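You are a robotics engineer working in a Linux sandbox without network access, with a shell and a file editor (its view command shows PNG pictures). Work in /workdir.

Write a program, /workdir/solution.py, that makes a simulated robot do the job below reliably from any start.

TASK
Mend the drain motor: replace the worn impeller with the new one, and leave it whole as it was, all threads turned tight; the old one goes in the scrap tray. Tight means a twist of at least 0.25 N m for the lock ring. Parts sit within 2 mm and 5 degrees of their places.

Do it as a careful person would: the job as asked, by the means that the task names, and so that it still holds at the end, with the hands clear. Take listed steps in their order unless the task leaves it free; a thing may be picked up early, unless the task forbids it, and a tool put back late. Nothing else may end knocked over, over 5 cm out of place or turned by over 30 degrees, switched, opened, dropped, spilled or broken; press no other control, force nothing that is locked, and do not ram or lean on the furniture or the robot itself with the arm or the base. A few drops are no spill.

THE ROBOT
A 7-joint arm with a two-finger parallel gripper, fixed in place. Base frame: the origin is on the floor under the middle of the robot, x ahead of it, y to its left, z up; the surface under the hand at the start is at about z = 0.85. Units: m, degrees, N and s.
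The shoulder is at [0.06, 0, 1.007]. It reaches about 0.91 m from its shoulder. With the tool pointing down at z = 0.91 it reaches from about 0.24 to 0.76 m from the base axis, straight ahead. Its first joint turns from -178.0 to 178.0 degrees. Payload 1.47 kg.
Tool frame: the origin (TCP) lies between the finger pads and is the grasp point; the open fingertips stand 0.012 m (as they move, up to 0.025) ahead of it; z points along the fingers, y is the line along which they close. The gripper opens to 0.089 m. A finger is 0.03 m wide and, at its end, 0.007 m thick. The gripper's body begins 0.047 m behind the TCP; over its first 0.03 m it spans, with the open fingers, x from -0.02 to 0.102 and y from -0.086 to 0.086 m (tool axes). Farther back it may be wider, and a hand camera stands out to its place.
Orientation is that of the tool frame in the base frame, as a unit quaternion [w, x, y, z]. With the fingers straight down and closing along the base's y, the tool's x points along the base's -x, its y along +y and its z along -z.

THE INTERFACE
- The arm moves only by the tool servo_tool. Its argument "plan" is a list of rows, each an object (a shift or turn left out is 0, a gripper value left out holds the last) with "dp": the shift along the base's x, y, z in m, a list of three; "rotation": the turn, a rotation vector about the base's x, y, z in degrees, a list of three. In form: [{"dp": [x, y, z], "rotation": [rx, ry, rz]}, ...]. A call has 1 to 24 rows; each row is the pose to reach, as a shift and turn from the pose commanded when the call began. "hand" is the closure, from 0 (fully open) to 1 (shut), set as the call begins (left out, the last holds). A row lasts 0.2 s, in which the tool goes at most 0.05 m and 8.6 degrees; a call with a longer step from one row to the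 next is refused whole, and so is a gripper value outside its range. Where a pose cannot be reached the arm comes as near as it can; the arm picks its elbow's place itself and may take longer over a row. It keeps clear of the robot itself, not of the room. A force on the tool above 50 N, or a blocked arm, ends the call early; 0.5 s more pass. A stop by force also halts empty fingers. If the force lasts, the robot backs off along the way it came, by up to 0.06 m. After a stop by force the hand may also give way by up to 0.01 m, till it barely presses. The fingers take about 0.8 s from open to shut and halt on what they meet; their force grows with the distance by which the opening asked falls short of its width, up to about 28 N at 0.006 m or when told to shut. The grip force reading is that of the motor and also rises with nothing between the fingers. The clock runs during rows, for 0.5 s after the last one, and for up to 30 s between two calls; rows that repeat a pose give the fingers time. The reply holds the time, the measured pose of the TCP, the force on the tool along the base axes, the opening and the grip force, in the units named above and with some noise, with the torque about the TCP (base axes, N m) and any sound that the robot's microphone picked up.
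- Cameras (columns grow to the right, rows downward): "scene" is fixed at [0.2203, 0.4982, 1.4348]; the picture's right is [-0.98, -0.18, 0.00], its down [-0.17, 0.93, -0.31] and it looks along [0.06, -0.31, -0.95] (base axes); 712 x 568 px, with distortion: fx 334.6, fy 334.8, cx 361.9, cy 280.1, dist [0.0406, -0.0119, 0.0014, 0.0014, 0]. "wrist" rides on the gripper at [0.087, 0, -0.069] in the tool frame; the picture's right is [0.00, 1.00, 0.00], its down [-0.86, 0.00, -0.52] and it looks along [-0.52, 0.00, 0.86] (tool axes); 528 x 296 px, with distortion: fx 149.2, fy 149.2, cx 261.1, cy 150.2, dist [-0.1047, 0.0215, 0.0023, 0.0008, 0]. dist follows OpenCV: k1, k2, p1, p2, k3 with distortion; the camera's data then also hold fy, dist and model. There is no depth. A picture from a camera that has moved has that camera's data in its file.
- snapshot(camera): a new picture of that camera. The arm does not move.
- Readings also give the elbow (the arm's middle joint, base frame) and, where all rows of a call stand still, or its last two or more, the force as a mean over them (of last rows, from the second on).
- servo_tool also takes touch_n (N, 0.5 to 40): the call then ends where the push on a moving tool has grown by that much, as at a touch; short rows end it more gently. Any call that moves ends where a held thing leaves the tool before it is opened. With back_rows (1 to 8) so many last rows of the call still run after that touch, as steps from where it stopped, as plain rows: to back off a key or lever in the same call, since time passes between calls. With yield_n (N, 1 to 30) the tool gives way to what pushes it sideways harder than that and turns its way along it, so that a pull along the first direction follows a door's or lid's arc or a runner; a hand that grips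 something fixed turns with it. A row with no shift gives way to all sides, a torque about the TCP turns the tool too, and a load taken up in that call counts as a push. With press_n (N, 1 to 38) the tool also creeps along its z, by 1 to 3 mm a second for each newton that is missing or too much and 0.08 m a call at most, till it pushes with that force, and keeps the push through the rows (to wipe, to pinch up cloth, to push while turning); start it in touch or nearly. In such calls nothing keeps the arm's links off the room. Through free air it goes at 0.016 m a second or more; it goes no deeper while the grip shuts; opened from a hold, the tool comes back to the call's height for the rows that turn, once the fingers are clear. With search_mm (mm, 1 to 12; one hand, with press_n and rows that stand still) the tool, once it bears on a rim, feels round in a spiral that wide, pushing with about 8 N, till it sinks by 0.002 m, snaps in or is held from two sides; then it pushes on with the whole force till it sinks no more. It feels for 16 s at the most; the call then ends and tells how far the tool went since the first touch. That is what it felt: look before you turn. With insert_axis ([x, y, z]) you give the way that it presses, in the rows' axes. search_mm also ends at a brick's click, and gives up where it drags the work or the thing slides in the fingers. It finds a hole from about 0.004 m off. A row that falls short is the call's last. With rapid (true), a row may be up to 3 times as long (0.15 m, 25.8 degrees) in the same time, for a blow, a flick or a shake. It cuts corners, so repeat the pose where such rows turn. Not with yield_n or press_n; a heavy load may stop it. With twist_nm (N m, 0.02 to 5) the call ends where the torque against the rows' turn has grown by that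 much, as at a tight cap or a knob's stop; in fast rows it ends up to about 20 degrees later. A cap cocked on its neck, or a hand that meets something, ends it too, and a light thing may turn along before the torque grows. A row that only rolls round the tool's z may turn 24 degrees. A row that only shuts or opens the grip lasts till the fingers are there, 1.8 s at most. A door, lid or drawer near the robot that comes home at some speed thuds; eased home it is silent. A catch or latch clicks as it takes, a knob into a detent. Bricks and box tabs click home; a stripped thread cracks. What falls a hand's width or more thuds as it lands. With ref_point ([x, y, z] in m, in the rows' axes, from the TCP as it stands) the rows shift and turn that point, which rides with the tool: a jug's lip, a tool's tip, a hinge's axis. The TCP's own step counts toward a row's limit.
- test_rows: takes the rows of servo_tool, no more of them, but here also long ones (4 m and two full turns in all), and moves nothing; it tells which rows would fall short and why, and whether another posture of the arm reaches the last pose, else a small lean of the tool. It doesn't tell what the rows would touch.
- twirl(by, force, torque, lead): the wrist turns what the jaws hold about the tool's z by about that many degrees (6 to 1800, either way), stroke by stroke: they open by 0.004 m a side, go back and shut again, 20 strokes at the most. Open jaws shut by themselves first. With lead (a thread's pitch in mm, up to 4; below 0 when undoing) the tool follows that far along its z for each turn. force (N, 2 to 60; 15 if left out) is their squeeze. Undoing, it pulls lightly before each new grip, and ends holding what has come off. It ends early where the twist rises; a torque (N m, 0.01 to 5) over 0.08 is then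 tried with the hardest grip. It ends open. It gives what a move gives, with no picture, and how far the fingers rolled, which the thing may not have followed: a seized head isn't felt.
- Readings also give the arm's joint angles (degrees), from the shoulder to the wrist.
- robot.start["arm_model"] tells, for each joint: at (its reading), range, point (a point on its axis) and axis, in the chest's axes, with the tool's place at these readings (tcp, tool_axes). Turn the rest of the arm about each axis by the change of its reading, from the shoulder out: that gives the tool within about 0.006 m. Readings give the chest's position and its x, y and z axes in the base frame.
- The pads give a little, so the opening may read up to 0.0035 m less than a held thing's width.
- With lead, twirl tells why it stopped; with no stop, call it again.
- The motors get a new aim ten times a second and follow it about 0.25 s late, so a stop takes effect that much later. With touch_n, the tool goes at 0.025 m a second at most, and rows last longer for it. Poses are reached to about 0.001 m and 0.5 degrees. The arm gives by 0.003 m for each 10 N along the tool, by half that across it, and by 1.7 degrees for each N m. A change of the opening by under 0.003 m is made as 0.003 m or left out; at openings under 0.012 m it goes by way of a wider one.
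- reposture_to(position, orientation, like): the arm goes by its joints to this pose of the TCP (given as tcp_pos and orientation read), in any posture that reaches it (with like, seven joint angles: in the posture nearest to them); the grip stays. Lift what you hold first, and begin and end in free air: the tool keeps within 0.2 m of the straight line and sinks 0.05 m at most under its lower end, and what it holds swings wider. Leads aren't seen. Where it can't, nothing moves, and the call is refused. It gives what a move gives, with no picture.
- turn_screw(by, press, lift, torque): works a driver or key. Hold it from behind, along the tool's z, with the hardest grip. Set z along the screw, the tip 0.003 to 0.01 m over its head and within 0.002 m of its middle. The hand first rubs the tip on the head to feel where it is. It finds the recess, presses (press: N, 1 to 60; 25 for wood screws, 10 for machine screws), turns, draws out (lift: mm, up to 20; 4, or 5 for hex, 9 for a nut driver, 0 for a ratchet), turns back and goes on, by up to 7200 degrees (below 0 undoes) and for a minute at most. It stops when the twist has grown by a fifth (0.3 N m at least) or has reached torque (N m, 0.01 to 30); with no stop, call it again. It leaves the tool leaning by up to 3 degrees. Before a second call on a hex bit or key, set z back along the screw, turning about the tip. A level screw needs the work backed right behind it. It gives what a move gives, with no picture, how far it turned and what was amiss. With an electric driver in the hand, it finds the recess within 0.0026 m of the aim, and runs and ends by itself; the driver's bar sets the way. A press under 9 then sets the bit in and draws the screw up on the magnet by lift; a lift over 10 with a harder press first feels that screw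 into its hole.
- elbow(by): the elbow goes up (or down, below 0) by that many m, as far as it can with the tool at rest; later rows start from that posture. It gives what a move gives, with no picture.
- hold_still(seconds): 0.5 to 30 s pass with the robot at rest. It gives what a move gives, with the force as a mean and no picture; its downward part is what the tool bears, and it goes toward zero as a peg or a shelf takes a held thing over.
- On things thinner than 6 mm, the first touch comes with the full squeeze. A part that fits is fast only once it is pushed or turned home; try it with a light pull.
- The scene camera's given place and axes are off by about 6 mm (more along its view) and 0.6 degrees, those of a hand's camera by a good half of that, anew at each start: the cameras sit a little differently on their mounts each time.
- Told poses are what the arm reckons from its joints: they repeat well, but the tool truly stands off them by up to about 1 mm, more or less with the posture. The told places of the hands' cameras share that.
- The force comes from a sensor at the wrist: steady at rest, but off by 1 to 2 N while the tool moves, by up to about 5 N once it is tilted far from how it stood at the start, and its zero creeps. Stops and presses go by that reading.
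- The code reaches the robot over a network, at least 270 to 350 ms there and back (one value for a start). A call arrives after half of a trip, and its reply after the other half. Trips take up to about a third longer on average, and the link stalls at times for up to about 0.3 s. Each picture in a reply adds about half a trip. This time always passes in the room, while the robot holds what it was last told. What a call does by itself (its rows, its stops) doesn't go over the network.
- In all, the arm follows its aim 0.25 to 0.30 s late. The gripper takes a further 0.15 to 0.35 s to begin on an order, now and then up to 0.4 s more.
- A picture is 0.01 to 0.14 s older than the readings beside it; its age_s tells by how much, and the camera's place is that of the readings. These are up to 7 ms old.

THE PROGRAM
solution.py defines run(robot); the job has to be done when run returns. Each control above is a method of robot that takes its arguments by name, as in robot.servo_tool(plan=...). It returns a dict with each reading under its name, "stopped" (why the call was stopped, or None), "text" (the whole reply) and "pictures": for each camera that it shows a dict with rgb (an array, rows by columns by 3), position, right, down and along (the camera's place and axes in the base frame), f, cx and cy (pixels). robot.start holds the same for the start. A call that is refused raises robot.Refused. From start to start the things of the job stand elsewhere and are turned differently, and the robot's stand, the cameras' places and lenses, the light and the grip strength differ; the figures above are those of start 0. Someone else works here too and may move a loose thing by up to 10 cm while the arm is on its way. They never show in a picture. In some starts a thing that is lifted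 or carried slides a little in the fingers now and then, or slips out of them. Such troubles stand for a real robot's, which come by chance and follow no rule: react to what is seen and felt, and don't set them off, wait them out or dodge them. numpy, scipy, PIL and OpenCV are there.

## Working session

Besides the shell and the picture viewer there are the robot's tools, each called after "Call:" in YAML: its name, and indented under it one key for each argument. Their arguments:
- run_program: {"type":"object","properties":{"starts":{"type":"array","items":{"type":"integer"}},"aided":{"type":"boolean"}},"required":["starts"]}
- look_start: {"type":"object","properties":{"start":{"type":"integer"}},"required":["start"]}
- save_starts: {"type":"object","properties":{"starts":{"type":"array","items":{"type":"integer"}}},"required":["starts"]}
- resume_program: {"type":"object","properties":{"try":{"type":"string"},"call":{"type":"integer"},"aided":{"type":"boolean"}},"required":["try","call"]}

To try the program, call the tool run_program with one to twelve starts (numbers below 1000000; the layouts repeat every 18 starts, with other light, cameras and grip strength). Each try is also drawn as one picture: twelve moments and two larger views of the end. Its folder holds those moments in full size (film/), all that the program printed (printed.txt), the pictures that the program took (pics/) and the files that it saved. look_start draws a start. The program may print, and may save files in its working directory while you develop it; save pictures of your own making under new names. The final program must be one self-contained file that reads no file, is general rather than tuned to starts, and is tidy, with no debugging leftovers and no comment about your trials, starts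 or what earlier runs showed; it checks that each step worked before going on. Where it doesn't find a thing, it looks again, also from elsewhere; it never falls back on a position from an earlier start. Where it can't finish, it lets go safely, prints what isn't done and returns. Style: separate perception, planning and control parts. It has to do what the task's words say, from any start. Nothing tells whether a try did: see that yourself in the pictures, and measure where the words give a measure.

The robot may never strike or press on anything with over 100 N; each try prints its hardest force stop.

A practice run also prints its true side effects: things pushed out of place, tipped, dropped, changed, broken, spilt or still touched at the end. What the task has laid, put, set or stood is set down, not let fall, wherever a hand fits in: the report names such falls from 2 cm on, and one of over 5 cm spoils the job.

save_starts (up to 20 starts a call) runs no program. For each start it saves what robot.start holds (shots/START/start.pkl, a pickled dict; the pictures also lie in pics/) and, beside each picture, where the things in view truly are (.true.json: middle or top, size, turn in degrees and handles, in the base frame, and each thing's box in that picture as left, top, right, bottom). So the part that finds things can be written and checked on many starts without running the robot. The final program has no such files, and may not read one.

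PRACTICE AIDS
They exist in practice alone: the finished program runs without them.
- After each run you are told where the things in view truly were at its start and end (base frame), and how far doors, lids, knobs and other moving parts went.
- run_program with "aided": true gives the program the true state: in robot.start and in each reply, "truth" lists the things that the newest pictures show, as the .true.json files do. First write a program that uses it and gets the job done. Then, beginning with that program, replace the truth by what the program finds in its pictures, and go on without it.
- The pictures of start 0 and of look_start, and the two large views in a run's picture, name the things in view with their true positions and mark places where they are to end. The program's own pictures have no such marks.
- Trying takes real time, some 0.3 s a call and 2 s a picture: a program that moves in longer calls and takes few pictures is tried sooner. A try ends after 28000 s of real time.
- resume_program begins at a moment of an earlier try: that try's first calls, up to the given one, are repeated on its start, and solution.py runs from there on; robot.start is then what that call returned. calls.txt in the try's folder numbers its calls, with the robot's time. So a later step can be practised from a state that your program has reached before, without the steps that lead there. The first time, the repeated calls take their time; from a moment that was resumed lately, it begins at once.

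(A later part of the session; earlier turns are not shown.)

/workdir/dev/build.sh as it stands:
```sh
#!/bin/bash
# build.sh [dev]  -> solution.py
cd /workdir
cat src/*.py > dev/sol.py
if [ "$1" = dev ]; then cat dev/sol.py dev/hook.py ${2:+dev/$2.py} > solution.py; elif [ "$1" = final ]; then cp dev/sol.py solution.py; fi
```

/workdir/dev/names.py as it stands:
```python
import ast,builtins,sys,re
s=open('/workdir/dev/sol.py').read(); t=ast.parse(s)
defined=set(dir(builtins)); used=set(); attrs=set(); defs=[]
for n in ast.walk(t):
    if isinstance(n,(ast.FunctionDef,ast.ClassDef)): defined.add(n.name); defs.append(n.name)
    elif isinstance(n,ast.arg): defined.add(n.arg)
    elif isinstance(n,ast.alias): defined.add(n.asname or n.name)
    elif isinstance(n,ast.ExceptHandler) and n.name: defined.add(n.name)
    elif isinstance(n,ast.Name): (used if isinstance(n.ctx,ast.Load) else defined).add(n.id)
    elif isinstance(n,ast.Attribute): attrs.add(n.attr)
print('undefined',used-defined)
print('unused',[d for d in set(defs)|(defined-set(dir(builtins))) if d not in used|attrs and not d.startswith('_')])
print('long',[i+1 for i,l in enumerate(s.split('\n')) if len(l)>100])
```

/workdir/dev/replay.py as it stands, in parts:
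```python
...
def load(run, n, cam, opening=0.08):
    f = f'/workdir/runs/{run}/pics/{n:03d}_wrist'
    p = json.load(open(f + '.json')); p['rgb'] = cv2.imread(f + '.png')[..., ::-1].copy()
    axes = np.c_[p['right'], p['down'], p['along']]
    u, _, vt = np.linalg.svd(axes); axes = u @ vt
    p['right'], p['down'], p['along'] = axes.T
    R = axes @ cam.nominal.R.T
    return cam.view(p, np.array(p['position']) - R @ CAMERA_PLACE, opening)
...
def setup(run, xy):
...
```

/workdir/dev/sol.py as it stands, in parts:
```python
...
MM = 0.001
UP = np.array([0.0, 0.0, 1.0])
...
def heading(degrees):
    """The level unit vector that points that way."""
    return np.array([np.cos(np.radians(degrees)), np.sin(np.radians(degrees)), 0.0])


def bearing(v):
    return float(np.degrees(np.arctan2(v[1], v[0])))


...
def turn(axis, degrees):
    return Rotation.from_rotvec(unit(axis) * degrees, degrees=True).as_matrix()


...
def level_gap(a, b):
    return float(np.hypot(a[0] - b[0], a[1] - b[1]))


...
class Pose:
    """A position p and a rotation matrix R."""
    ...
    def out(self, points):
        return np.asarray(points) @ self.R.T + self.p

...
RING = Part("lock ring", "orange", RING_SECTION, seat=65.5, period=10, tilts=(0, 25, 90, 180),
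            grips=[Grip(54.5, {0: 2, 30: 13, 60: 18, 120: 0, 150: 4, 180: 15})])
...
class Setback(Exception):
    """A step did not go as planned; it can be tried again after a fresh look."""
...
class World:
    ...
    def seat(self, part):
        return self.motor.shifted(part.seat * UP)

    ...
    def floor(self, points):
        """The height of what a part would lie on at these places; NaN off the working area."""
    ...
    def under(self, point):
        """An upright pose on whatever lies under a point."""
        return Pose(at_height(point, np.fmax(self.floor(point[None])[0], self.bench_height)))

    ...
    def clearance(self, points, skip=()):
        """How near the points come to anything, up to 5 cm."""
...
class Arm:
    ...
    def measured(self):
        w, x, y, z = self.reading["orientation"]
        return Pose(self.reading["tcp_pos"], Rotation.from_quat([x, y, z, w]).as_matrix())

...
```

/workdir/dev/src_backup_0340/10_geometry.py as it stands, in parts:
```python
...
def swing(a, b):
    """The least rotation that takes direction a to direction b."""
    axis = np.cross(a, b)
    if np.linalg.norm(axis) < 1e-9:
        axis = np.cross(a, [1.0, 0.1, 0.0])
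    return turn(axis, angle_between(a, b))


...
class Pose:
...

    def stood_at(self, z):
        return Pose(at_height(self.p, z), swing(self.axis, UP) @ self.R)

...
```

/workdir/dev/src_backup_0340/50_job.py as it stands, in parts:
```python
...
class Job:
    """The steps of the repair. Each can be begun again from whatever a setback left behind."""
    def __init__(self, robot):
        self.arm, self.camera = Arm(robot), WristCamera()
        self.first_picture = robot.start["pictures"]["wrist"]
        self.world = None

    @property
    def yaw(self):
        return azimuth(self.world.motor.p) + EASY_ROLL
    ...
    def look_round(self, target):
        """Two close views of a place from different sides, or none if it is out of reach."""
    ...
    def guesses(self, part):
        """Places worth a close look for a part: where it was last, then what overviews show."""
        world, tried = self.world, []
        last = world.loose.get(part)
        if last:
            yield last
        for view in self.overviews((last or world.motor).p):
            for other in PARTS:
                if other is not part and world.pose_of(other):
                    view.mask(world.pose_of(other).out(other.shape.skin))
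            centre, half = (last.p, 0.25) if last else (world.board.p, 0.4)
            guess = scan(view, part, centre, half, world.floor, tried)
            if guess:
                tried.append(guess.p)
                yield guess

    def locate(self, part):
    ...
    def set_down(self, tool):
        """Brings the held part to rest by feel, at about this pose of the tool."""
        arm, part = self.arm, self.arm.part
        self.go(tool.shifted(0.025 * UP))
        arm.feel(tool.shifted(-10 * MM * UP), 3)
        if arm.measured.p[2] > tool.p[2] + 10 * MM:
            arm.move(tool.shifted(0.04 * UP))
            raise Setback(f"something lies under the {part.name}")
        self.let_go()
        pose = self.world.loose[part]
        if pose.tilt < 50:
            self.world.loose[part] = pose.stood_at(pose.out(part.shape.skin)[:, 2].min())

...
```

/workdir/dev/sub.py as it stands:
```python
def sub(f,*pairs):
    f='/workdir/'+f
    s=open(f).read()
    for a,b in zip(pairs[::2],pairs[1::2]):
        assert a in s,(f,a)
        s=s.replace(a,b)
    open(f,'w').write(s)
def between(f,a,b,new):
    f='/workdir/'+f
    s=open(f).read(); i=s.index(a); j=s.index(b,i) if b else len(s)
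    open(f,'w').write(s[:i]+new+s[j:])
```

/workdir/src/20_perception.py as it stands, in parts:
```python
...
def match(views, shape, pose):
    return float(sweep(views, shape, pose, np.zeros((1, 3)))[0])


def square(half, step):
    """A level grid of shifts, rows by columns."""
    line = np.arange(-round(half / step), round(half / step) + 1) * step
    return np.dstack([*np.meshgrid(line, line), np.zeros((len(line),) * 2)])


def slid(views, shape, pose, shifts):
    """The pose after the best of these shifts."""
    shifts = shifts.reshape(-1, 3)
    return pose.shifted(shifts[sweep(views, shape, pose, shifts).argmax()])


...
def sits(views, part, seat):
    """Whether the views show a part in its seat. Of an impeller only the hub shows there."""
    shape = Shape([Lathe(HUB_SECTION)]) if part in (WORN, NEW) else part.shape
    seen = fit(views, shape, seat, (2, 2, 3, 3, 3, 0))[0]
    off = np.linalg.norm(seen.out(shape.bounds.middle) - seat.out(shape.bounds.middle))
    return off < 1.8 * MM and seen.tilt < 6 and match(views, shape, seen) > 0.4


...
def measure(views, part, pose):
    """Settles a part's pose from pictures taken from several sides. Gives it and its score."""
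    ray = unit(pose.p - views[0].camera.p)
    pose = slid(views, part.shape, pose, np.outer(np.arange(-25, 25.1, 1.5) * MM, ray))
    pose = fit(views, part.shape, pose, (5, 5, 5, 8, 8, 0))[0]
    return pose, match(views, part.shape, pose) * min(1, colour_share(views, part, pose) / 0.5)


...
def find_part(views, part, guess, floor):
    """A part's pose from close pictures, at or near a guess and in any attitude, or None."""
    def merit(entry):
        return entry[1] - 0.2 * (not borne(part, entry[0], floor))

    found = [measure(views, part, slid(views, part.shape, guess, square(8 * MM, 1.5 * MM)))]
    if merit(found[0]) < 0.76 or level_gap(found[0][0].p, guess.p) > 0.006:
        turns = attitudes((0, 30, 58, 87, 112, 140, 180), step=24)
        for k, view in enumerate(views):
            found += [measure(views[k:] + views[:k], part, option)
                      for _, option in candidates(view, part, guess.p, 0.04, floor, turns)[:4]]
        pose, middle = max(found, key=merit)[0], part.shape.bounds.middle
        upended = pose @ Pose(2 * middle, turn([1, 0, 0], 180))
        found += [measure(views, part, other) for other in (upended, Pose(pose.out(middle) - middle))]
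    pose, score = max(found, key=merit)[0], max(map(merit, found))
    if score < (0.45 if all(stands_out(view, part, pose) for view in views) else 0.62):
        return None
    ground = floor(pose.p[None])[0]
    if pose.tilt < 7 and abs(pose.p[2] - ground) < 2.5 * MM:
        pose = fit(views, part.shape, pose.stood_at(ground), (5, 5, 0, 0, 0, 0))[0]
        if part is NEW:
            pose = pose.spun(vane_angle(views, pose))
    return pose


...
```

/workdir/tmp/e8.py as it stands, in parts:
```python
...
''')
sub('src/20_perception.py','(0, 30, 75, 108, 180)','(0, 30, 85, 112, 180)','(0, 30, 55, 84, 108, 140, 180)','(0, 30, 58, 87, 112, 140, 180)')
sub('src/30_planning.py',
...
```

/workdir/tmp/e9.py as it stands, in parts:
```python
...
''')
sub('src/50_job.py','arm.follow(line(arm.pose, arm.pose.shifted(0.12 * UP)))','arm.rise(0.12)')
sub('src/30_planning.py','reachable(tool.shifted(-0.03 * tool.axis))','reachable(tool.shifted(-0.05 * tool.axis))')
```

View /tmp/m.png

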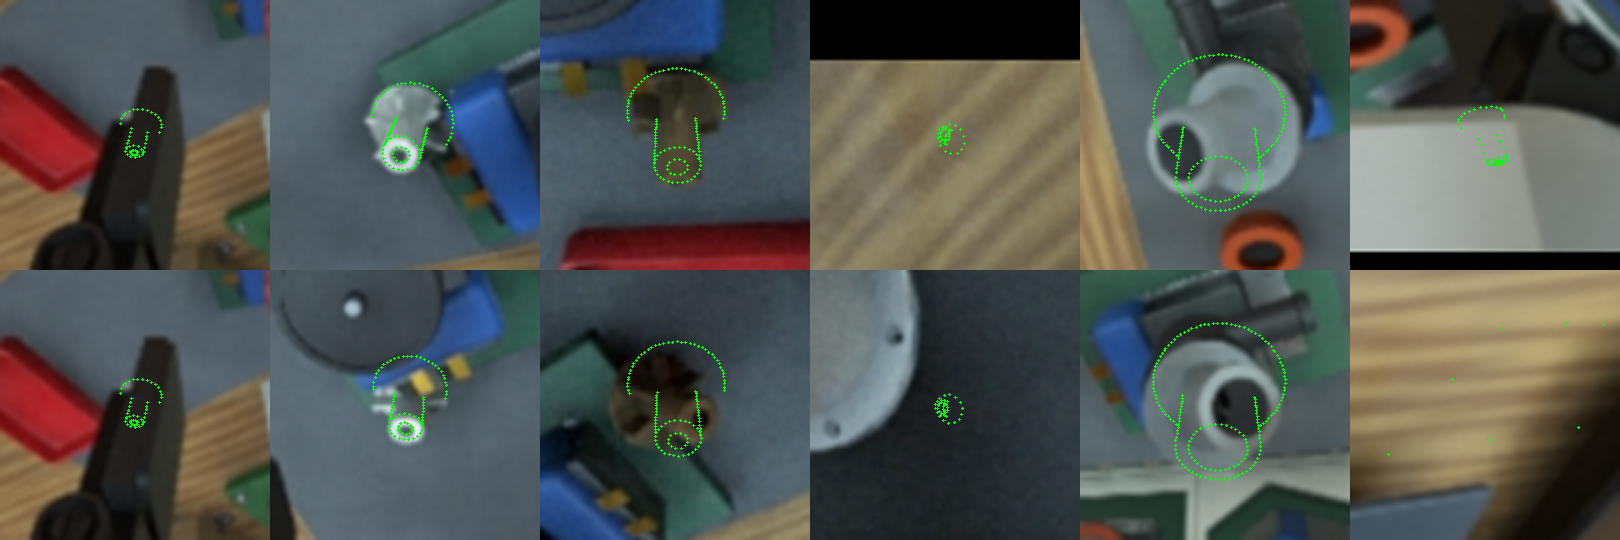

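```bash
cd /workdir && cat > /tmp/t.py <<'EOF'
import sys; sys.path.insert(0,'/workdir/dev')
from sub import *
sub('src/20_perception.py',
'''        upended = pose @ Pose(2 * middle, turn([1, 0, 0], 180))
        found += [measure(views, part, other) for other in (upended, Pose(pose.out(middle) - middle))]
''','''        upright, upended = Pose(pose.out(middle) - middle), pose @ Pose(2 * middle, HEAD_OVER_HEELS)
        found += [measure(views, part, upright), measure(views, part, upended)]
'''.replace("        upright, upended = Pose(pose.out(middle) - middle), pose @ Pose(2 * middle, HEAD_OVER_HEELS)\n",
"        upright = Pose(pose.out(middle) - middle)\n        upended = pose @ Pose(2 * middle, turn([1, 0, 0], 180))\n"))
sub('src/50_job.py',
'''        self.world = None

''','''        self.world = None
        self.balked = False

''',
'''        """Brings the held part to rest by feel, at about this pose of the tool."""
''','''        """Brings the held part to rest by feel, at about this pose of the tool. If it bears too
        early twice running, nothing is in the way: the part hangs lower than was thought."""
''',
'''        if arm.measured.p[2] > tool.p[2] + 10 * MM:
''','''        self.balked = arm.measured.p[2] > tool.p[2] + 10 * MM and not self.balked
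        if self.balked:
''')
EOF
python /tmp/t.py && dev/build.sh && python dev/names.py; cat dev/moves.py; cat dev/drops.py
```

```text
undefined set()
unused []
long []

# practice only: falsifies the believed place of the motor or the tray now and then
_rng = np.random.default_rng(int(_time.time() * 1000) % 2**31)
def _false(name, what, chance):
    f = getattr(Job, name); left = [2]
    def g(self, *a):
        if left[0] and _rng.random() < chance and getattr(self.world, what):
            left[0] -= 1
            pose = getattr(self.world, what); way = _rng.uniform(0.02, 0.08) * heading(_rng.uniform(0, 360))
            way -= max(0, way @ self.world.board.R[:, 1] - 0.02) * self.world.board.R[:, 1]
            setattr(self.world, what, pose.shifted(way).spun(_rng.uniform(-15, 15)))
            print('   ! false', what, name, way / MM)
        return f(self, *a)
    setattr(Job, name, g)
_false('measure_motor', 'motor', 0.25); _false('line_up', 'motor', 0.4); _false('scrap_worn', 'tray', 0.7)

# practice only: lets go of carried parts now and then, to exercise the recovery
_rng = np.random.default_rng(int(_time.time() * 1000) % 2**31)
_D = {'left': 3, 'armed': None, 'last': None}
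_travel = Arm.travel
def _dropping_travel(self, path):
    if self.part is not _D['last']:
        _D['last'] = self.part
        _D['armed'] = _rng.uniform(0, 0.28) if self.part and _D['left'] and _rng.random() < 0.4 else None
    if self.part and _D['armed'] is not None:
        prev = self.pose
        for k, pose in enumerate(path):
            _D['armed'] -= np.linalg.norm(pose.p - prev.p); prev = pose
            if _D['armed'] < 0:
                _D['armed'] = None; _D['left'] -= 1
                if k: self.follow(path[:k])
                part, hold, g = self.part, self.hold, self.grip
                self.part = None
                self.follow(path[k:k + 3], hand=float(1 - (g.width + 0.012) / FULL_OPENING))
                self.set_opening(0)
                print('   ! drop', part.name, np.round((self.measured @ hold).p - _J[0].world.motor.p, 3))
                raise Slip(part, self.measured @ hold)
    _travel(self, path)
Arm.travel = _dropping_travel
```

```bash
cd /workdir && cat > /tmp/r.py <<'EOF'
import sys; sys.path.insert(0,'/workdir/dev')
from replay import *
run='027_start204'
cam,w=setup(run,(0.38,0.38))
for n in (214,216): v=load(run,n,cam); print(n, v.tool.p, bearing(-v.tool.R[:,0]))
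for n in (108,110,128,132,135,138,145,156,158,183,185,187,190,199,209,211):
    v=load(run,n,cam); g=slid([v],RING.shape,Pose([0.311,0.512,0.861]),square(0.04,0.001)); print(n,g.p,round(match([v],RING.shape,g),2))
EOF
python /tmp/r.py; grep -h "true moved" runs/0{14,15,16,17,18,19,20,26}*/log.txt | awk '{print}' | grep "tilt 0" | cut -c1-90 | head -50
```

```text
214 [0.273 0.475 0.924] 40.54169856666356
216 [0.274 0.474 0.925] -49.35379399391172
108 [0.272 0.475 0.861] 0.92
110 [0.273 0.476 0.861] 0.94
128 [0.271 0.472 0.861] 0.0
132 [0.273 0.476 0.861] 0.93
135 [0.272 0.475 0.861] 0.93
138 [0.273 0.475 0.861] 0.95
145 [0.271 0.472 0.861] 0.0
156 [0.271 0.472 0.861] 0.0
158 [0.271 0.472 0.861] 0.0
183 [0.273 0.474 0.861] 0.93
185 [0.273 0.476 0.861] 0.93
187 [0.271 0.474 0.861] 0.13
190 [0.273 0.476 0.861] 0.76
199 [0.281 0.473 0.861] 0.24
209 [0.272 0.475 0.861] 0.92
211 [0.272 0.476 0.861] 0.94
   true moved new impeller [40. 13.  0.] tilt 0 v 12
   true moved new impeller [-18.  65.   0.] tilt 0 v 10
   true moved pump cover [-39.  47.   0.] tilt 0 v 40
   true moved pump cover [-63.  24.   0.] tilt 0 v 45
   true moved worn impeller [ 93. -60. -62.] tilt 0 v 29
   true moved worn impeller [ 110. -107.  -62.] tilt 0 v 24
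   true moved worn impeller [ 16. -46.   0.] tilt 0 v 36
   true moved worn impeller [127. -69. -62.] tilt 0 v 26
   true moved pump cover [27. 13.  0.] tilt 0 v 67
   true moved new impeller [ -6. 123.  12.] tilt 0 v 34
   true moved pump cover [-92.  -5.   0.] tilt 0 v 45grep: runs/016*/log.txt: No such file or directory
grep: runs/017*/log.txt: No such file or directory
```

```bash
cd /workdir && cat > /tmp/t.py <<'EOF'
import sys; sys.path.insert(0,'/workdir/dev')
from sub import *
between('src/50_job.py','    def locate(self, part):','    # Taking and setting down','''    def inspect(self, part, guess, looks=2):
        """Takes a close look for a part, and another if it lies well off the guess.
        Notes its pose and gives the views, or None if it is not there."""
        world = self.world
        world.loose[part] = guess
        views = self.look_round(guess.out(part.shape.bounds.middle) + 15 * MM * UP)
        del world.loose[part]
        if level_gap(guess.p, world.motor.p) < 0.04 and sits(views, part, world.seat(part)):
            world.mounted.append(part)
            return views
        pose = views and find_part(views, part, guess, world.floor)
        if not pose:
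            return None
        if looks > 1 and level_gap(pose.p, guess.p) > 0.025:
            return self.inspect(part, pose, looks - 1)
        world.loose[part] = pose
        return views

    def locate(self, part):
        """Finds a part that is thought to be loose and measures its pose. Gives the views."""
        for guess in self.guesses(part):
            views = self.inspect(part, guess)
            if views:
                return views
        raise Setback(f"the {part.name} is not to be seen")

''')
EOF
python /tmp/t.py && cat > dev/shifts.py <<'EOF'

# practice only: falsifies the believed place of a loose part now and then
_rng = np.random.default_rng(int(_time.time() * 1000) % 2**31)
_loc = Job.locate; _left = [5]
def _locate(self, part):
    w = self.world
    if _left[0] and part in w.loose and _rng.random() < 0.75:
        for _ in range(30):
            way = _rng.uniform(0.02, 0.1) * heading(_rng.uniform(0, 360))
            pose = w.under(w.loose[part].p + way)
            if np.isfinite(w.floor(pose.p[None])[0]) and pose.p[2] < 0.868 and w.clearance(pose.out(part.shape.skin) + 3 * MM * UP, [part]) > 0:
                _left[0] -= 1; w.loose[part] = pose
                print('   ! false', part.name, way / MM); break
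    return _loc(self, part)
Job.locate = _locate
EOF
dev/build.sh dev shifts; python dev/names.py
```

```text
undefined set()
unused []
long []
```

Call:
run_program:
  starts: [204,0,2,10,11,16]
  aided: true

```text
start 204: the program ran to its end; ended at 697 s after 272 calls; force stops 0; side effects: none; picture: runs/028_start204/film.png
truly, at the start (base frame, m): drain motor body middle [0.381, 0.378, 0.901], turned -66.0 degrees; new impeller middle [0.472, 0.286, 0.876], turned 59.0 degrees; pump cover middle [0.381, 0.378, 0.952], turned -66.0 degrees; lock ring middle [0.381, 0.378, 0.935], turned -66.0 degrees; scrap top [0.534, 0.23, 0.865], turned -47.0 degrees; drain motor board middle [0.374, 0.398, 0.855], turned -47.0 degrees; leaflet middle [0.436, 0.648, 0.997], turned -45.0 degrees; laundry brush middle [0.127, 0.665, 0.871], turned -35.0 degrees; sealer arm middle [0.48, 0.727, 1.021], turned to -28.0 degrees (shut -28.0, open 0.0)
truly, at the end (base frame, m): drain motor body middle [0.382, 0.378, 0.901], turned -66.0 degrees; pump cover middle [0.381, 0.378, 0.952], turned -127.0 degrees; lock ring middle [0.382, 0.378, 0.935], turned -12.0 degrees; worn impeller middle [0.536, 0.231, 0.88], turned -72.0 degrees; scrap top [0.534, 0.23, 0.865], turned -47.0 degrees; drain motor board middle [0.374, 0.399, 0.855], turned -47.0 degrees; scrap tray middle [0.534, 0.23, 0.872], turned -47.0 degrees; leaflet middle [0.436, 0.648, 0.997], turned -45.0 degrees; button press lever middle [0.703, 0.489, 1.142], turned to -0.0 degrees (shut 0.0, open 45.0)
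truly, parts that move: sealer arm turns from -28 (shut) to 0 (open) degrees: -28 at the start, -28 to -28 on the way, -28 at the end; button press lever turns from 0 (shut) to 45 (open) degrees: -0 at the start, -0 to -0 on the way, -0 at the end; sealer heat dial turns from 0 (shut) to 240 (open) degrees: 0 at the start, 0 to 0 on the way, 0 at the end; press ram slides from 0 (shut) to 52 (open) mm: -0 at the start, -0 to -0 on the way, -0 at the end; ultrasonic timer turns from 0 (shut) to 270 (open) degrees: 0 at the start, 0 to 0 on the way, 0 at the end
The drain motor is mended.

start 0: the program ran to its end; ended at 656 s after 266 calls; force stops 0; side effects: none; picture: runs/028_start0/film.png
truly, at the start (base frame, m): drain motor body middle [0.419, 0.479, 0.901], turned -62.0 degrees; new impeller middle [0.454, 0.348, 0.876], turned -135.0 degrees; pump cover middle [0.419, 0.479, 0.952], turned -62.0 degrees; lock ring middle [0.419, 0.479, 0.935], turned -62.0 degrees; worn impeller middle [0.419, 0.479, 0.938], turned -62.0 degrees; scrap top [0.576, 0.342, 0.865], turned -44.0 degrees; drain motor board middle [0.409, 0.502, 0.855], turned -44.0 degrees; scrap tray middle [0.576, 0.342, 0.872], turned -44.0 degrees; leaflet middle [0.436, 0.719, 0.997], turned -45.0 degrees
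truly, at the end (base frame, m): drain motor body middle [0.419, 0.479, 0.901], turned -62.0 degrees; new impeller middle [0.42, 0.479, 0.938], turned -116.0 degrees; pump cover middle [0.42, 0.479, 0.952], turned -133.0 degrees; lock ring middle [0.419, 0.479, 0.935], turned -10.0 degrees; worn impeller middle [0.578, 0.342, 0.88], turned -88.0 degrees; scrap top [0.576, 0.342, 0.865], turned -44.0 degrees; drain motor board middle [0.409, 0.502, 0.855], turned -44.0 degrees; scrap tray middle [0.576, 0.342, 0.872], turned -44.0 degrees
truly, parts that move: press ram slides from 0 (shut) to 52 (open) mm: -0 at the start, -0 to -0 on the way, -0 at the end; button press lever turns from 0 (shut) to 45 (open) degrees: -0 at the start, -0 to -0 on the way, -0 at the end; ultrasonic timer turns from 0 (shut) to 270 (open) degrees: 0 at the start, 0 to 0 on the way, 0 at the end
The drain motor is mended.

start 2: the program ran to its end; ended at 773 s after 307 calls; force stops 0; side effects: none; picture: runs/028_start2/film.png
truly, at the start (base frame, m): drain motor body middle [0.28, 0.425, 0.901], turned -31.0 degrees; new impeller middle [0.303, 0.26, 0.872], turned -83.0 degrees; pump cover middle [0.28, 0.425, 0.952], turned -31.0 degrees; lock ring middle [0.28, 0.425, 0.935], turned -31.0 degrees; worn impeller middle [0.28, 0.425, 0.938], turned -31.0 degrees; scrap top [0.523, 0.284, 0.865], turned 174.0 degrees
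truly, at the end (base frame, m): drain motor body middle [0.28, 0.426, 0.901], turned -31.0 degrees; new impeller middle [0.28, 0.426, 0.938], turned -90.0 degrees; pump cover middle [0.28, 0.426, 0.952], turned -33.0 degrees; lock ring middle [0.28, 0.426, 0.935], turned 15.0 degrees; worn impeller middle [0.521, 0.263, 0.88], turned -22.0 degrees; scrap top [0.523, 0.285, 0.865], turned 174.0 degrees; drain motor board middle [0.35, 0.364, 0.855], turned -45.0 degrees; leaflet middle [0.365, 0.578, 0.997], turned -45.0 degrees; sealer arm middle [0.41, 0.657, 1.021], turned to -28.0 degrees (shut -28.0, open 0.0); scrap tray middle [0.523, 0.285, 0.872], turned 174.0 degrees; laundry brush middle [0.056, 0.594, 0.871], turned -35.0 degrees; button press lever middle [0.632, 0.419, 1.142], turned to -0.0 degrees (shut 0.0, open 45.0); press ram middle [0.615, 0.446, 0.998], slid to -0.0 (shut 0.0, open 0.052)
truly, parts that move: sealer arm turns from -28 (shut) to 0 (open) degrees: -28 at the start, -28 to -28 on the way, -28 at the end; button press lever turns from 0 (shut) to 45 (open) degrees: -0 at the start, -0 to -0 on the way, -0 at the end; press ram slides from 0 (shut) to 52 (open) mm: -0 at the start, -0 to -0 on the way, -0 at the end; ultrasonic timer turns from 0 (shut) to 270 (open) degrees: 0 at the start, 0 to 0 on the way, 0 at the end; print key slides from 0 (shut) to 3 (open) mm: -0 at the start, -0 to -0 on the way, -0 at the end; printer switch turns from 0 (shut) to 50 (open) degrees: -0 at the start, -0 to -0 on the way, -0 at the end
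The drain motor is mended.

start 10: the program ran to its end; ended at 687 s after 271 calls; force stops 0; side effects: none; picture: runs/028_start10/film.png
truly, at the start (base frame, m): drain motor body middle [0.306, 0.512, 0.901], turned -48.0 degrees; new impeller middle [0.373, 0.338, 0.876], turned -41.0 degrees; pump cover middle [0.306, 0.512, 0.952], turned -48.0 degrees; lock ring middle [0.306, 0.512, 0.935], turned -48.0 degrees; worn impeller middle [0.306, 0.512, 0.938], turned -48.0 degrees; scrap top [0.536, 0.303, 0.865], turned -46.0 degrees; drain motor board middle [0.374, 0.468, 0.855], turned -46.0 degrees
truly, at the end (base frame, m): drain motor body middle [0.306, 0.512, 0.901], turned -48.0 degrees; new impeller middle [0.306, 0.512, 0.938], turned -28.0 degrees; pump cover middle [0.306, 0.512, 0.952], turned -98.0 degrees; lock ring middle [0.306, 0.512, 0.935], turned 4.0 degrees; worn impeller middle [0.537, 0.303, 0.88], turned -48.0 degrees; scrap top [0.536, 0.303, 0.865], turned -46.0 degrees; drain motor board middle [0.374, 0.469, 0.855], turned -46.0 degrees; scrap tray middle [0.536, 0.303, 0.872], turned -46.0 degrees; leaflet middle [0.401, 0.683, 0.997], turned -45.0 degrees
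truly, parts that move: sealer heat dial turns from 0 (shut) to 240 (open) degrees: 0 at the start, 0 to 0 on the way, 0 at the end; sealer arm turns from -28 (shut) to 0 (open) degrees: -28 at the start, -28 to -28 on the way, -28 at the end; press ram slides from 0 (shut) to 52 (open) mm: -0 at the start, -0 to -0 on the way, -0 at the end; button press lever turns from 0 (shut) to 45 (open) degrees: -0 at the start, -0 to -0 on the way, -0 at the end; ultrasonic timer turns from 0 (shut) to 270 (open) degrees: 0 at the start, 0 to 0 on the way, 0 at the end; till key 1 slides from 0 (shut) to 3 (open) mm: -0 at the start, -0 to -0 on the way, -0 at the end
The drain motor is mended.

start 11: the program ran to its end; ended at 773 s after 301 calls; force stops 0; side effects: none; picture: runs/028_start11/film.png
truly, at the start (base frame, m): drain motor body middle [0.405, 0.413, 0.901], turned -41.0 degrees; new impeller middle [0.537, 0.318, 0.876], turned 73.0 degrees; pump cover middle [0.405, 0.413, 0.952], turned -41.0 degrees; lock ring middle [0.405, 0.413, 0.935], turned -41.0 degrees; scrap top [0.489, 0.207, 0.865], turned 171.0 degrees; laundry brush middle [0.162, 0.559, 0.871], turned -35.0 degrees; leaflet middle [0.471, 0.542, 0.997], turned -45.0 degrees; drain motor board middle [0.456, 0.329, 0.855], turned -45.0 degrees
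truly, at the end (base frame, m): drain motor body middle [0.406, 0.413, 0.901], turned -41.0 degrees; pump cover middle [0.406, 0.414, 0.952], turned -44.0 degrees; lock ring middle [0.406, 0.413, 0.935], turned 5.0 degrees; worn impeller middle [0.489, 0.208, 0.88], turned -43.0 degrees; scrap top [0.489, 0.208, 0.865], turned 171.0 degrees; drain motor board middle [0.456, 0.329, 0.855], turned -45.0 degrees; scrap tray middle [0.489, 0.208, 0.872], turned 171.0 degrees; leaflet middle [0.471, 0.542, 0.997], turned -45.0 degrees; laundry brush middle [0.162, 0.559, 0.871], turned -35.0 degrees; button press lever middle [0.738, 0.383, 1.142], turned to -0.0 degrees (shut 0.0, open 45.0)
truly, parts that move: button press lever turns from 0 (shut) to 45 (open) degrees: -0 at the start, -0 to -0 on the way, -0 at the end; press ram slides from 0 (shut) to 52 (open) mm: -0 at the start, -0 to -0 on the way, -0 at the end; ultrasonic timer turns from 0 (shut) to 270 (open) degrees: 0 at the start, 0 to 0 on the way, 0 at the end
The drain motor is mended.

start 16: the program ran to its end; ended at 664 s after 262 calls; force stops 0; side effects: none; picture: runs/028_start16/film.png
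truly, at the start (base frame, m): drain motor body middle [0.399, 0.344, 0.901], turned -49.0 degrees; new impeller middle [0.526, 0.219, 0.876], turned 27.0 degrees; pump cover middle [0.399, 0.344, 0.952], turned -49.0 degrees; lock ring middle [0.399, 0.344, 0.935], turned -49.0 degrees; scrap top [0.612, 0.156, 0.865], turned -41.0 degrees; drain motor board middle [0.436, 0.307, 0.855], turned -41.0 degrees; laundry brush middle [0.198, 0.594, 0.871], turned -35.0 degrees
truly, at the end (base frame, m): drain motor body middle [0.399, 0.344, 0.901], turned -49.0 degrees; pump cover middle [0.399, 0.345, 0.952], turned -51.0 degrees; lock ring middle [0.399, 0.344, 0.935], turned -2.0 degrees; worn impeller middle [0.613, 0.156, 0.88], turned -42.0 degrees; scrap top [0.611, 0.156, 0.865], turned -41.0 degrees; drain motor board middle [0.436, 0.308, 0.855], turned -41.0 degrees; leaflet middle [0.506, 0.578, 0.997], turned -45.0 degrees; scrap tray middle [0.611, 0.156, 0.872], turned -41.0 degrees; laundry brush middle [0.198, 0.594, 0.871], turned -35.0 degrees
truly, parts that move: sealer heat dial turns from 0 (shut) to 240 (open) degrees: 0 at the start, 0 to 0 on the way, 0 at the end; sealer arm turns from -28 (shut) to 0 (open) degrees: -28 at the start, -28 to -28 on the way, -28 at the end; press ram slides from 0 (shut) to 52 (open) mm: -0 at the start, -0 to -0 on the way, -0 at the end; button press lever turns from 0 (shut) to 45 (open) degrees: -0 at the start, -0 to -0 on the way, -0 at the end; ultrasonic timer turns from 0 (shut) to 270 (open) degrees: 0 at the start, 0 to 0 on the way, 0 at the end; printer switch turns from 0 (shut) to 50 (open) degrees: -0 at the start, -0 to -0 on the way, -0 at the end; laundry scale tare button slides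 from 0 (shut) to 2 (open) mm: -0 at the start, -0 to -0 on the way, -0 at the end
The drain motor is mended.
```

```bash
cd /workdir && cat > /tmp/t.py <<'EOF'
import sys; sys.path.insert(0,'/workdir/dev')
from sub import *
sub('src/10_geometry.py','''    def stood_at(self, z):''','''    def spun_like(self, other):
        return Pose(self.p, swing(other.axis, self.axis) @ other.R)

    def stood_at(self, z):''')
sub('src/20_perception.py','''    pose, score = max(found, key=merit)[0], max(map(merit, found))
''','''    pose, score = max(found, key=merit)[0].spun_like(guess), max(map(merit, found))
''')
sub('src/50_job.py','''                yield guess
''','''                yield guess.spun_like(last or guess)
''')
EOF
python /tmp/t.py; dev/build.sh; dev/lg.sh 028 'false|Setback|locate|true |!|cpu|search' 100 200
```

```text
== 028_start0 [641s v56]
[69s v13] locate ['new impeller'] new impel [ 0.4 -0.9  1.5] tilt 0/0 j[51, 13, -10, 107, 2, 61, -67
[314s v29] locate ['worn impeller'] worn impe [ 1.1 -0.   1.5] tilt 0/0 j[40, 31, -8, 79, 5, 70, -68
[328s v31] locate ['new impeller'] new impel [ 0.3 -0.7  1.5] tilt 0/0 j[36, 12, 6, 107, -1, 60, -15
   ! false pump cover [-29.31 -15.76   0.  ]
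[388s v39] locate ['pump cover'] pump cove [ 0.6 -0.2  1.3] tilt 0/0 j[54, 0, 0, 124, 0, 56, -65]
   ! false lock ring [-42.63  -8.56   0.  ]
[451s v47] locate ['lock ring'] lock ring [ 0.4 -0.5  1.4] tilt 0/0 j[23, -3, 14, 129, 1, 53, -156]
   ! false worn impeller [-78.61   5.5    0.  ]
[641s v56] locate ['worn impeller'] worn impe [ 0.1 -0.   1.5] tilt 0/0 j[32, 31, 2, 80, -1, 69, -64
cpu 60.219278294
== 028_start10 [671s v57]
[64s v11] locate ['new impeller'] new impel [ 0.4 -0.2  1.1] tilt 0/0 j[51, 1, -4, 122, 0, 57, -65]
   ! false worn impeller [22.03 16.27  0.  ]
[326s v29] locate ['worn impeller'] worn impe [0.3 0.2 1.1] tilt 0/0 j[38, 20, -7, 97, 2, 64, -157]
   ! false new impeller [-51.93 -48.48   0.  ]
[352s v33] locate ['new impeller'] new impel [ 0.2 -0.3  1.1] tilt 0/0 j[34, 0, 13, 122, 0, 57, -155
   ! false pump cover [  8.66 -79.74   0.  ]
[421s v42] locate ['pump cover'] pump cove [0.1 0.2 0.9] tilt 0/0 j[44, -4, 28, 128, 3, 56, -67]
[469s v48] locate ['lock ring'] lock ring [-0.2 -0.2  1. ] tilt 0/0 j[32, 20, 18, 98, -7, 62, -60]
   ! false worn impeller [-80.79  27.48   0.  ]
[671s v57] locate ['worn impeller'] worn impe [0.2 0.1 1.1] tilt 0/0 j[26, 20, 8, 97, -3, 64, -63]
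cpu 63.284451145
== 028_start11 [756s v67]
[61s v11] locate ['new impeller'] new impel [-0.4 -0.2  0.9] tilt 0/0 j[46, 19, -19, 99, 7, 63, -73]
   true hold lock ring [ 0.01  0.21 -5.15] 0 v 15
   true hold lock ring [-0.13 -0.12 -5.65] 0 v 16
   true hold pump cover [ 0.21 -0.45 -5.9 ] 0 v 20
   ! stop servo_tool stopped in row 10: the held thing left the tool; the commanded pose is now the 
Setback: the worn impeller slipped out of the fingers.
   true moved worn impeller [  29. -105.  -62.] tilt 0 v 25
   ! false worn impeller [ 55.81 -52.51   0.  ]
[338s v30] locate ['worn impeller'] worn impe [ 0.1 -0.1  0.9] tilt 0/0 j[40, 5, 0, 117, 0, 58, -65]
   ! false worn impeller [23.86 12.21  0.  ]
[361s v34] locate ['worn impeller'] worn impe [ 0.3 -0.   0.9] tilt 0/0 j[34, 5, 6, 117, 0, 58, -65]
   ! false worn impeller [-34.67 -32.99   0.  ]
[390s v38] locate ['worn impeller'] worn impe [0.2 0.  0.9] tilt 0/0 j[38, 5, 2, 117, 0, 58, -65]
   ! false worn impeller [-11.54 -21.83   0.  ]
[440s v43] locate ['worn impeller'] worn impe [0.  0.5 0.9] tilt 0/0 j[24, 0, 0, 123, 0, 58, -65]
   ! false new impeller [-20.98  55.98   0.  ]
[483s v49] locate ['new impeller'] new impel [-0.5 -0.2  0.9] tilt 0/0 j[36, 18, -7, 99, 3, 62, -71]
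[533s v55] locate ['pump cover'] pump cove [-0.2 -0.2  0.7] tilt 0/0 j[47, -20, -17, 144, -7, 55, -1
[583s v61] locate ['lock ring'] lock ring [-0.   0.2  0.9] tilt 0/0 j[33, -18, 12, 145, 5, 53, -69]
[756s v67] locate ['worn impeller'] worn impe [-0.1 -0.1  0.9] tilt 0/0 j[24, 3, 2, 118, 0, 59, -155
cpu 92.54970822
== 028_start16 [647s v52]
[61s v11] locate ['new impeller'] new impel [ 0.5 -0.2  1.2] tilt 0/0 j[36, 11, -11, 110, 2, 60, -66
   true hold lock ring [ 0.05  0.31 -2.45] 0 v 15
   true hold worn impeller [-0.41 -0.1  -2.  ] 0 v 25
   ! false worn impeller [ 76.32 -49.26   0.  ]
[334s v30] locate ['worn impeller'] worn impe [-0.   0.3  1.2] tilt 0/0 j[23, 21, -9, 94, 4, 64, -67
   ! false new impeller [-40.72 -46.17   0.  ]
[360s v34] locate ['new impeller'] new impel [ 0.5 -0.1  1.2] tilt 0/0 j[37, 11, -12, 110, 2, 60, -6
[415s v40] locate ['pump cover'] pump cove [-0.6 -0.   1. ] tilt 0/0 j[13, -16, 5, 140, 2, 56, -66]
[465s v46] locate ['lock ring'] lock ring [ 0.6 -0.2  1.1] tilt 0/0 j[46, 8, 17, 115, -3, 57, -63]
[647s v52] locate ['worn impeller'] worn impe [-0.3 -0.6  1.2] tilt 0/0 j[-3, 23, 22, 94, -9, 65, -1
cpu 57.542097447
== 028_start2 [752s v68]
[58s v11] locate ['new impeller'] new impel [ 0.  -0.8  0.1] tilt 30/30 j[36, -19, 10, 143, 4, 56, -
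[310s v27] locate ['worn impeller'] worn impe [-0.4  0.6  0.9] tilt 0/0 j[20, 10, 6, 110, -1, 60, -6
   ! false new impeller [ -7.87 -61.83   0.  ]
[352s v33] locate ['new impeller'] new impel [-0.2 -0.8 -0.3] tilt 29/29 j[19, -22, 27, 143, 12, 57,
   true hold new impeller [-0.26 -0.2  -0.14] 30 v 35
   ! false new impeller [-25.25 -63.21   0.  ]
   true moved new impeller [-76.  -6.   0.] tilt 0 v 42
[455s v47] locate ['new impeller'] new impel [-0.1 -0.2  0.9] tilt 0/0 j[81, -39, -13, 157, -9, 62, 
[507s v53] locate ['pump cover'] pump cove [ 0.3 -0.2  0.7] tilt 0/0 j[88, -22, -14, 145, -6, 57, -1
   ! false lock ring [-82.23 -27.98   0.  ]
[574s v62] locate ['lock ring'] lock ring [-0.3  0.4  0.9] tilt 0/0 j[58, 1, -14, 123, 0, 56, -65]
[752s v68] locate ['worn impeller'] worn impe [ 0.2 -0.2  0.9] tilt 0/0 j[13, 14, 19, 106, -5, 62, -
cpu 67.246032799
== 028_start204 [681s v59]
[61s v11] locate ['new impeller'] new impel [ 0.7 -0.   0.6] tilt 0/0 j[38, 8, -3, 113, 0, 59, -66]
   ! false worn impeller [-92.05  22.76   0.  ]
   true moved new impeller [54. 43.  0.] tilt 0 v 26
[335s v30] locate ['worn impeller'] worn impe [ 1.  -0.6  0.6] tilt 0/0 j[22, 13, 4, 106, -1, 61, -6
   ! false new impeller [-49.13 -51.8    0.  ]
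[368s v35] locate ['new impeller'] new impel [ 0.4 -0.7  0.6] tilt 0/0 j[36, 18, -5, 99, 2, 63, -70]
   ! false pump cover [-24.61 -23.16   0.  ]
[436s v43] locate ['pump cover'] pump cove [-0.2 -0.3  0.4] tilt 0/0 j[40, -19, 17, 143, 7, 56, -161
   ! false lock ring [26.8   0.39  0.  ]
[500s v51] locate ['lock ring'] lock ring [ 0.4 -0.3  0.5] tilt 0/0 j[28, 15, 41, 110, -11, 59, -147
   ! false worn impeller [22.1  30.13  0.  ]
[681s v59] locate ['worn impeller'] worn impe [ 0.9 -0.4  0.6] tilt 0/0 j[6, 14, 22, 106, -6, 61, -6
cpu 84.9444352
```

```bash
cd /workdir && dev/build.sh dev
```

```text
(no output)
```

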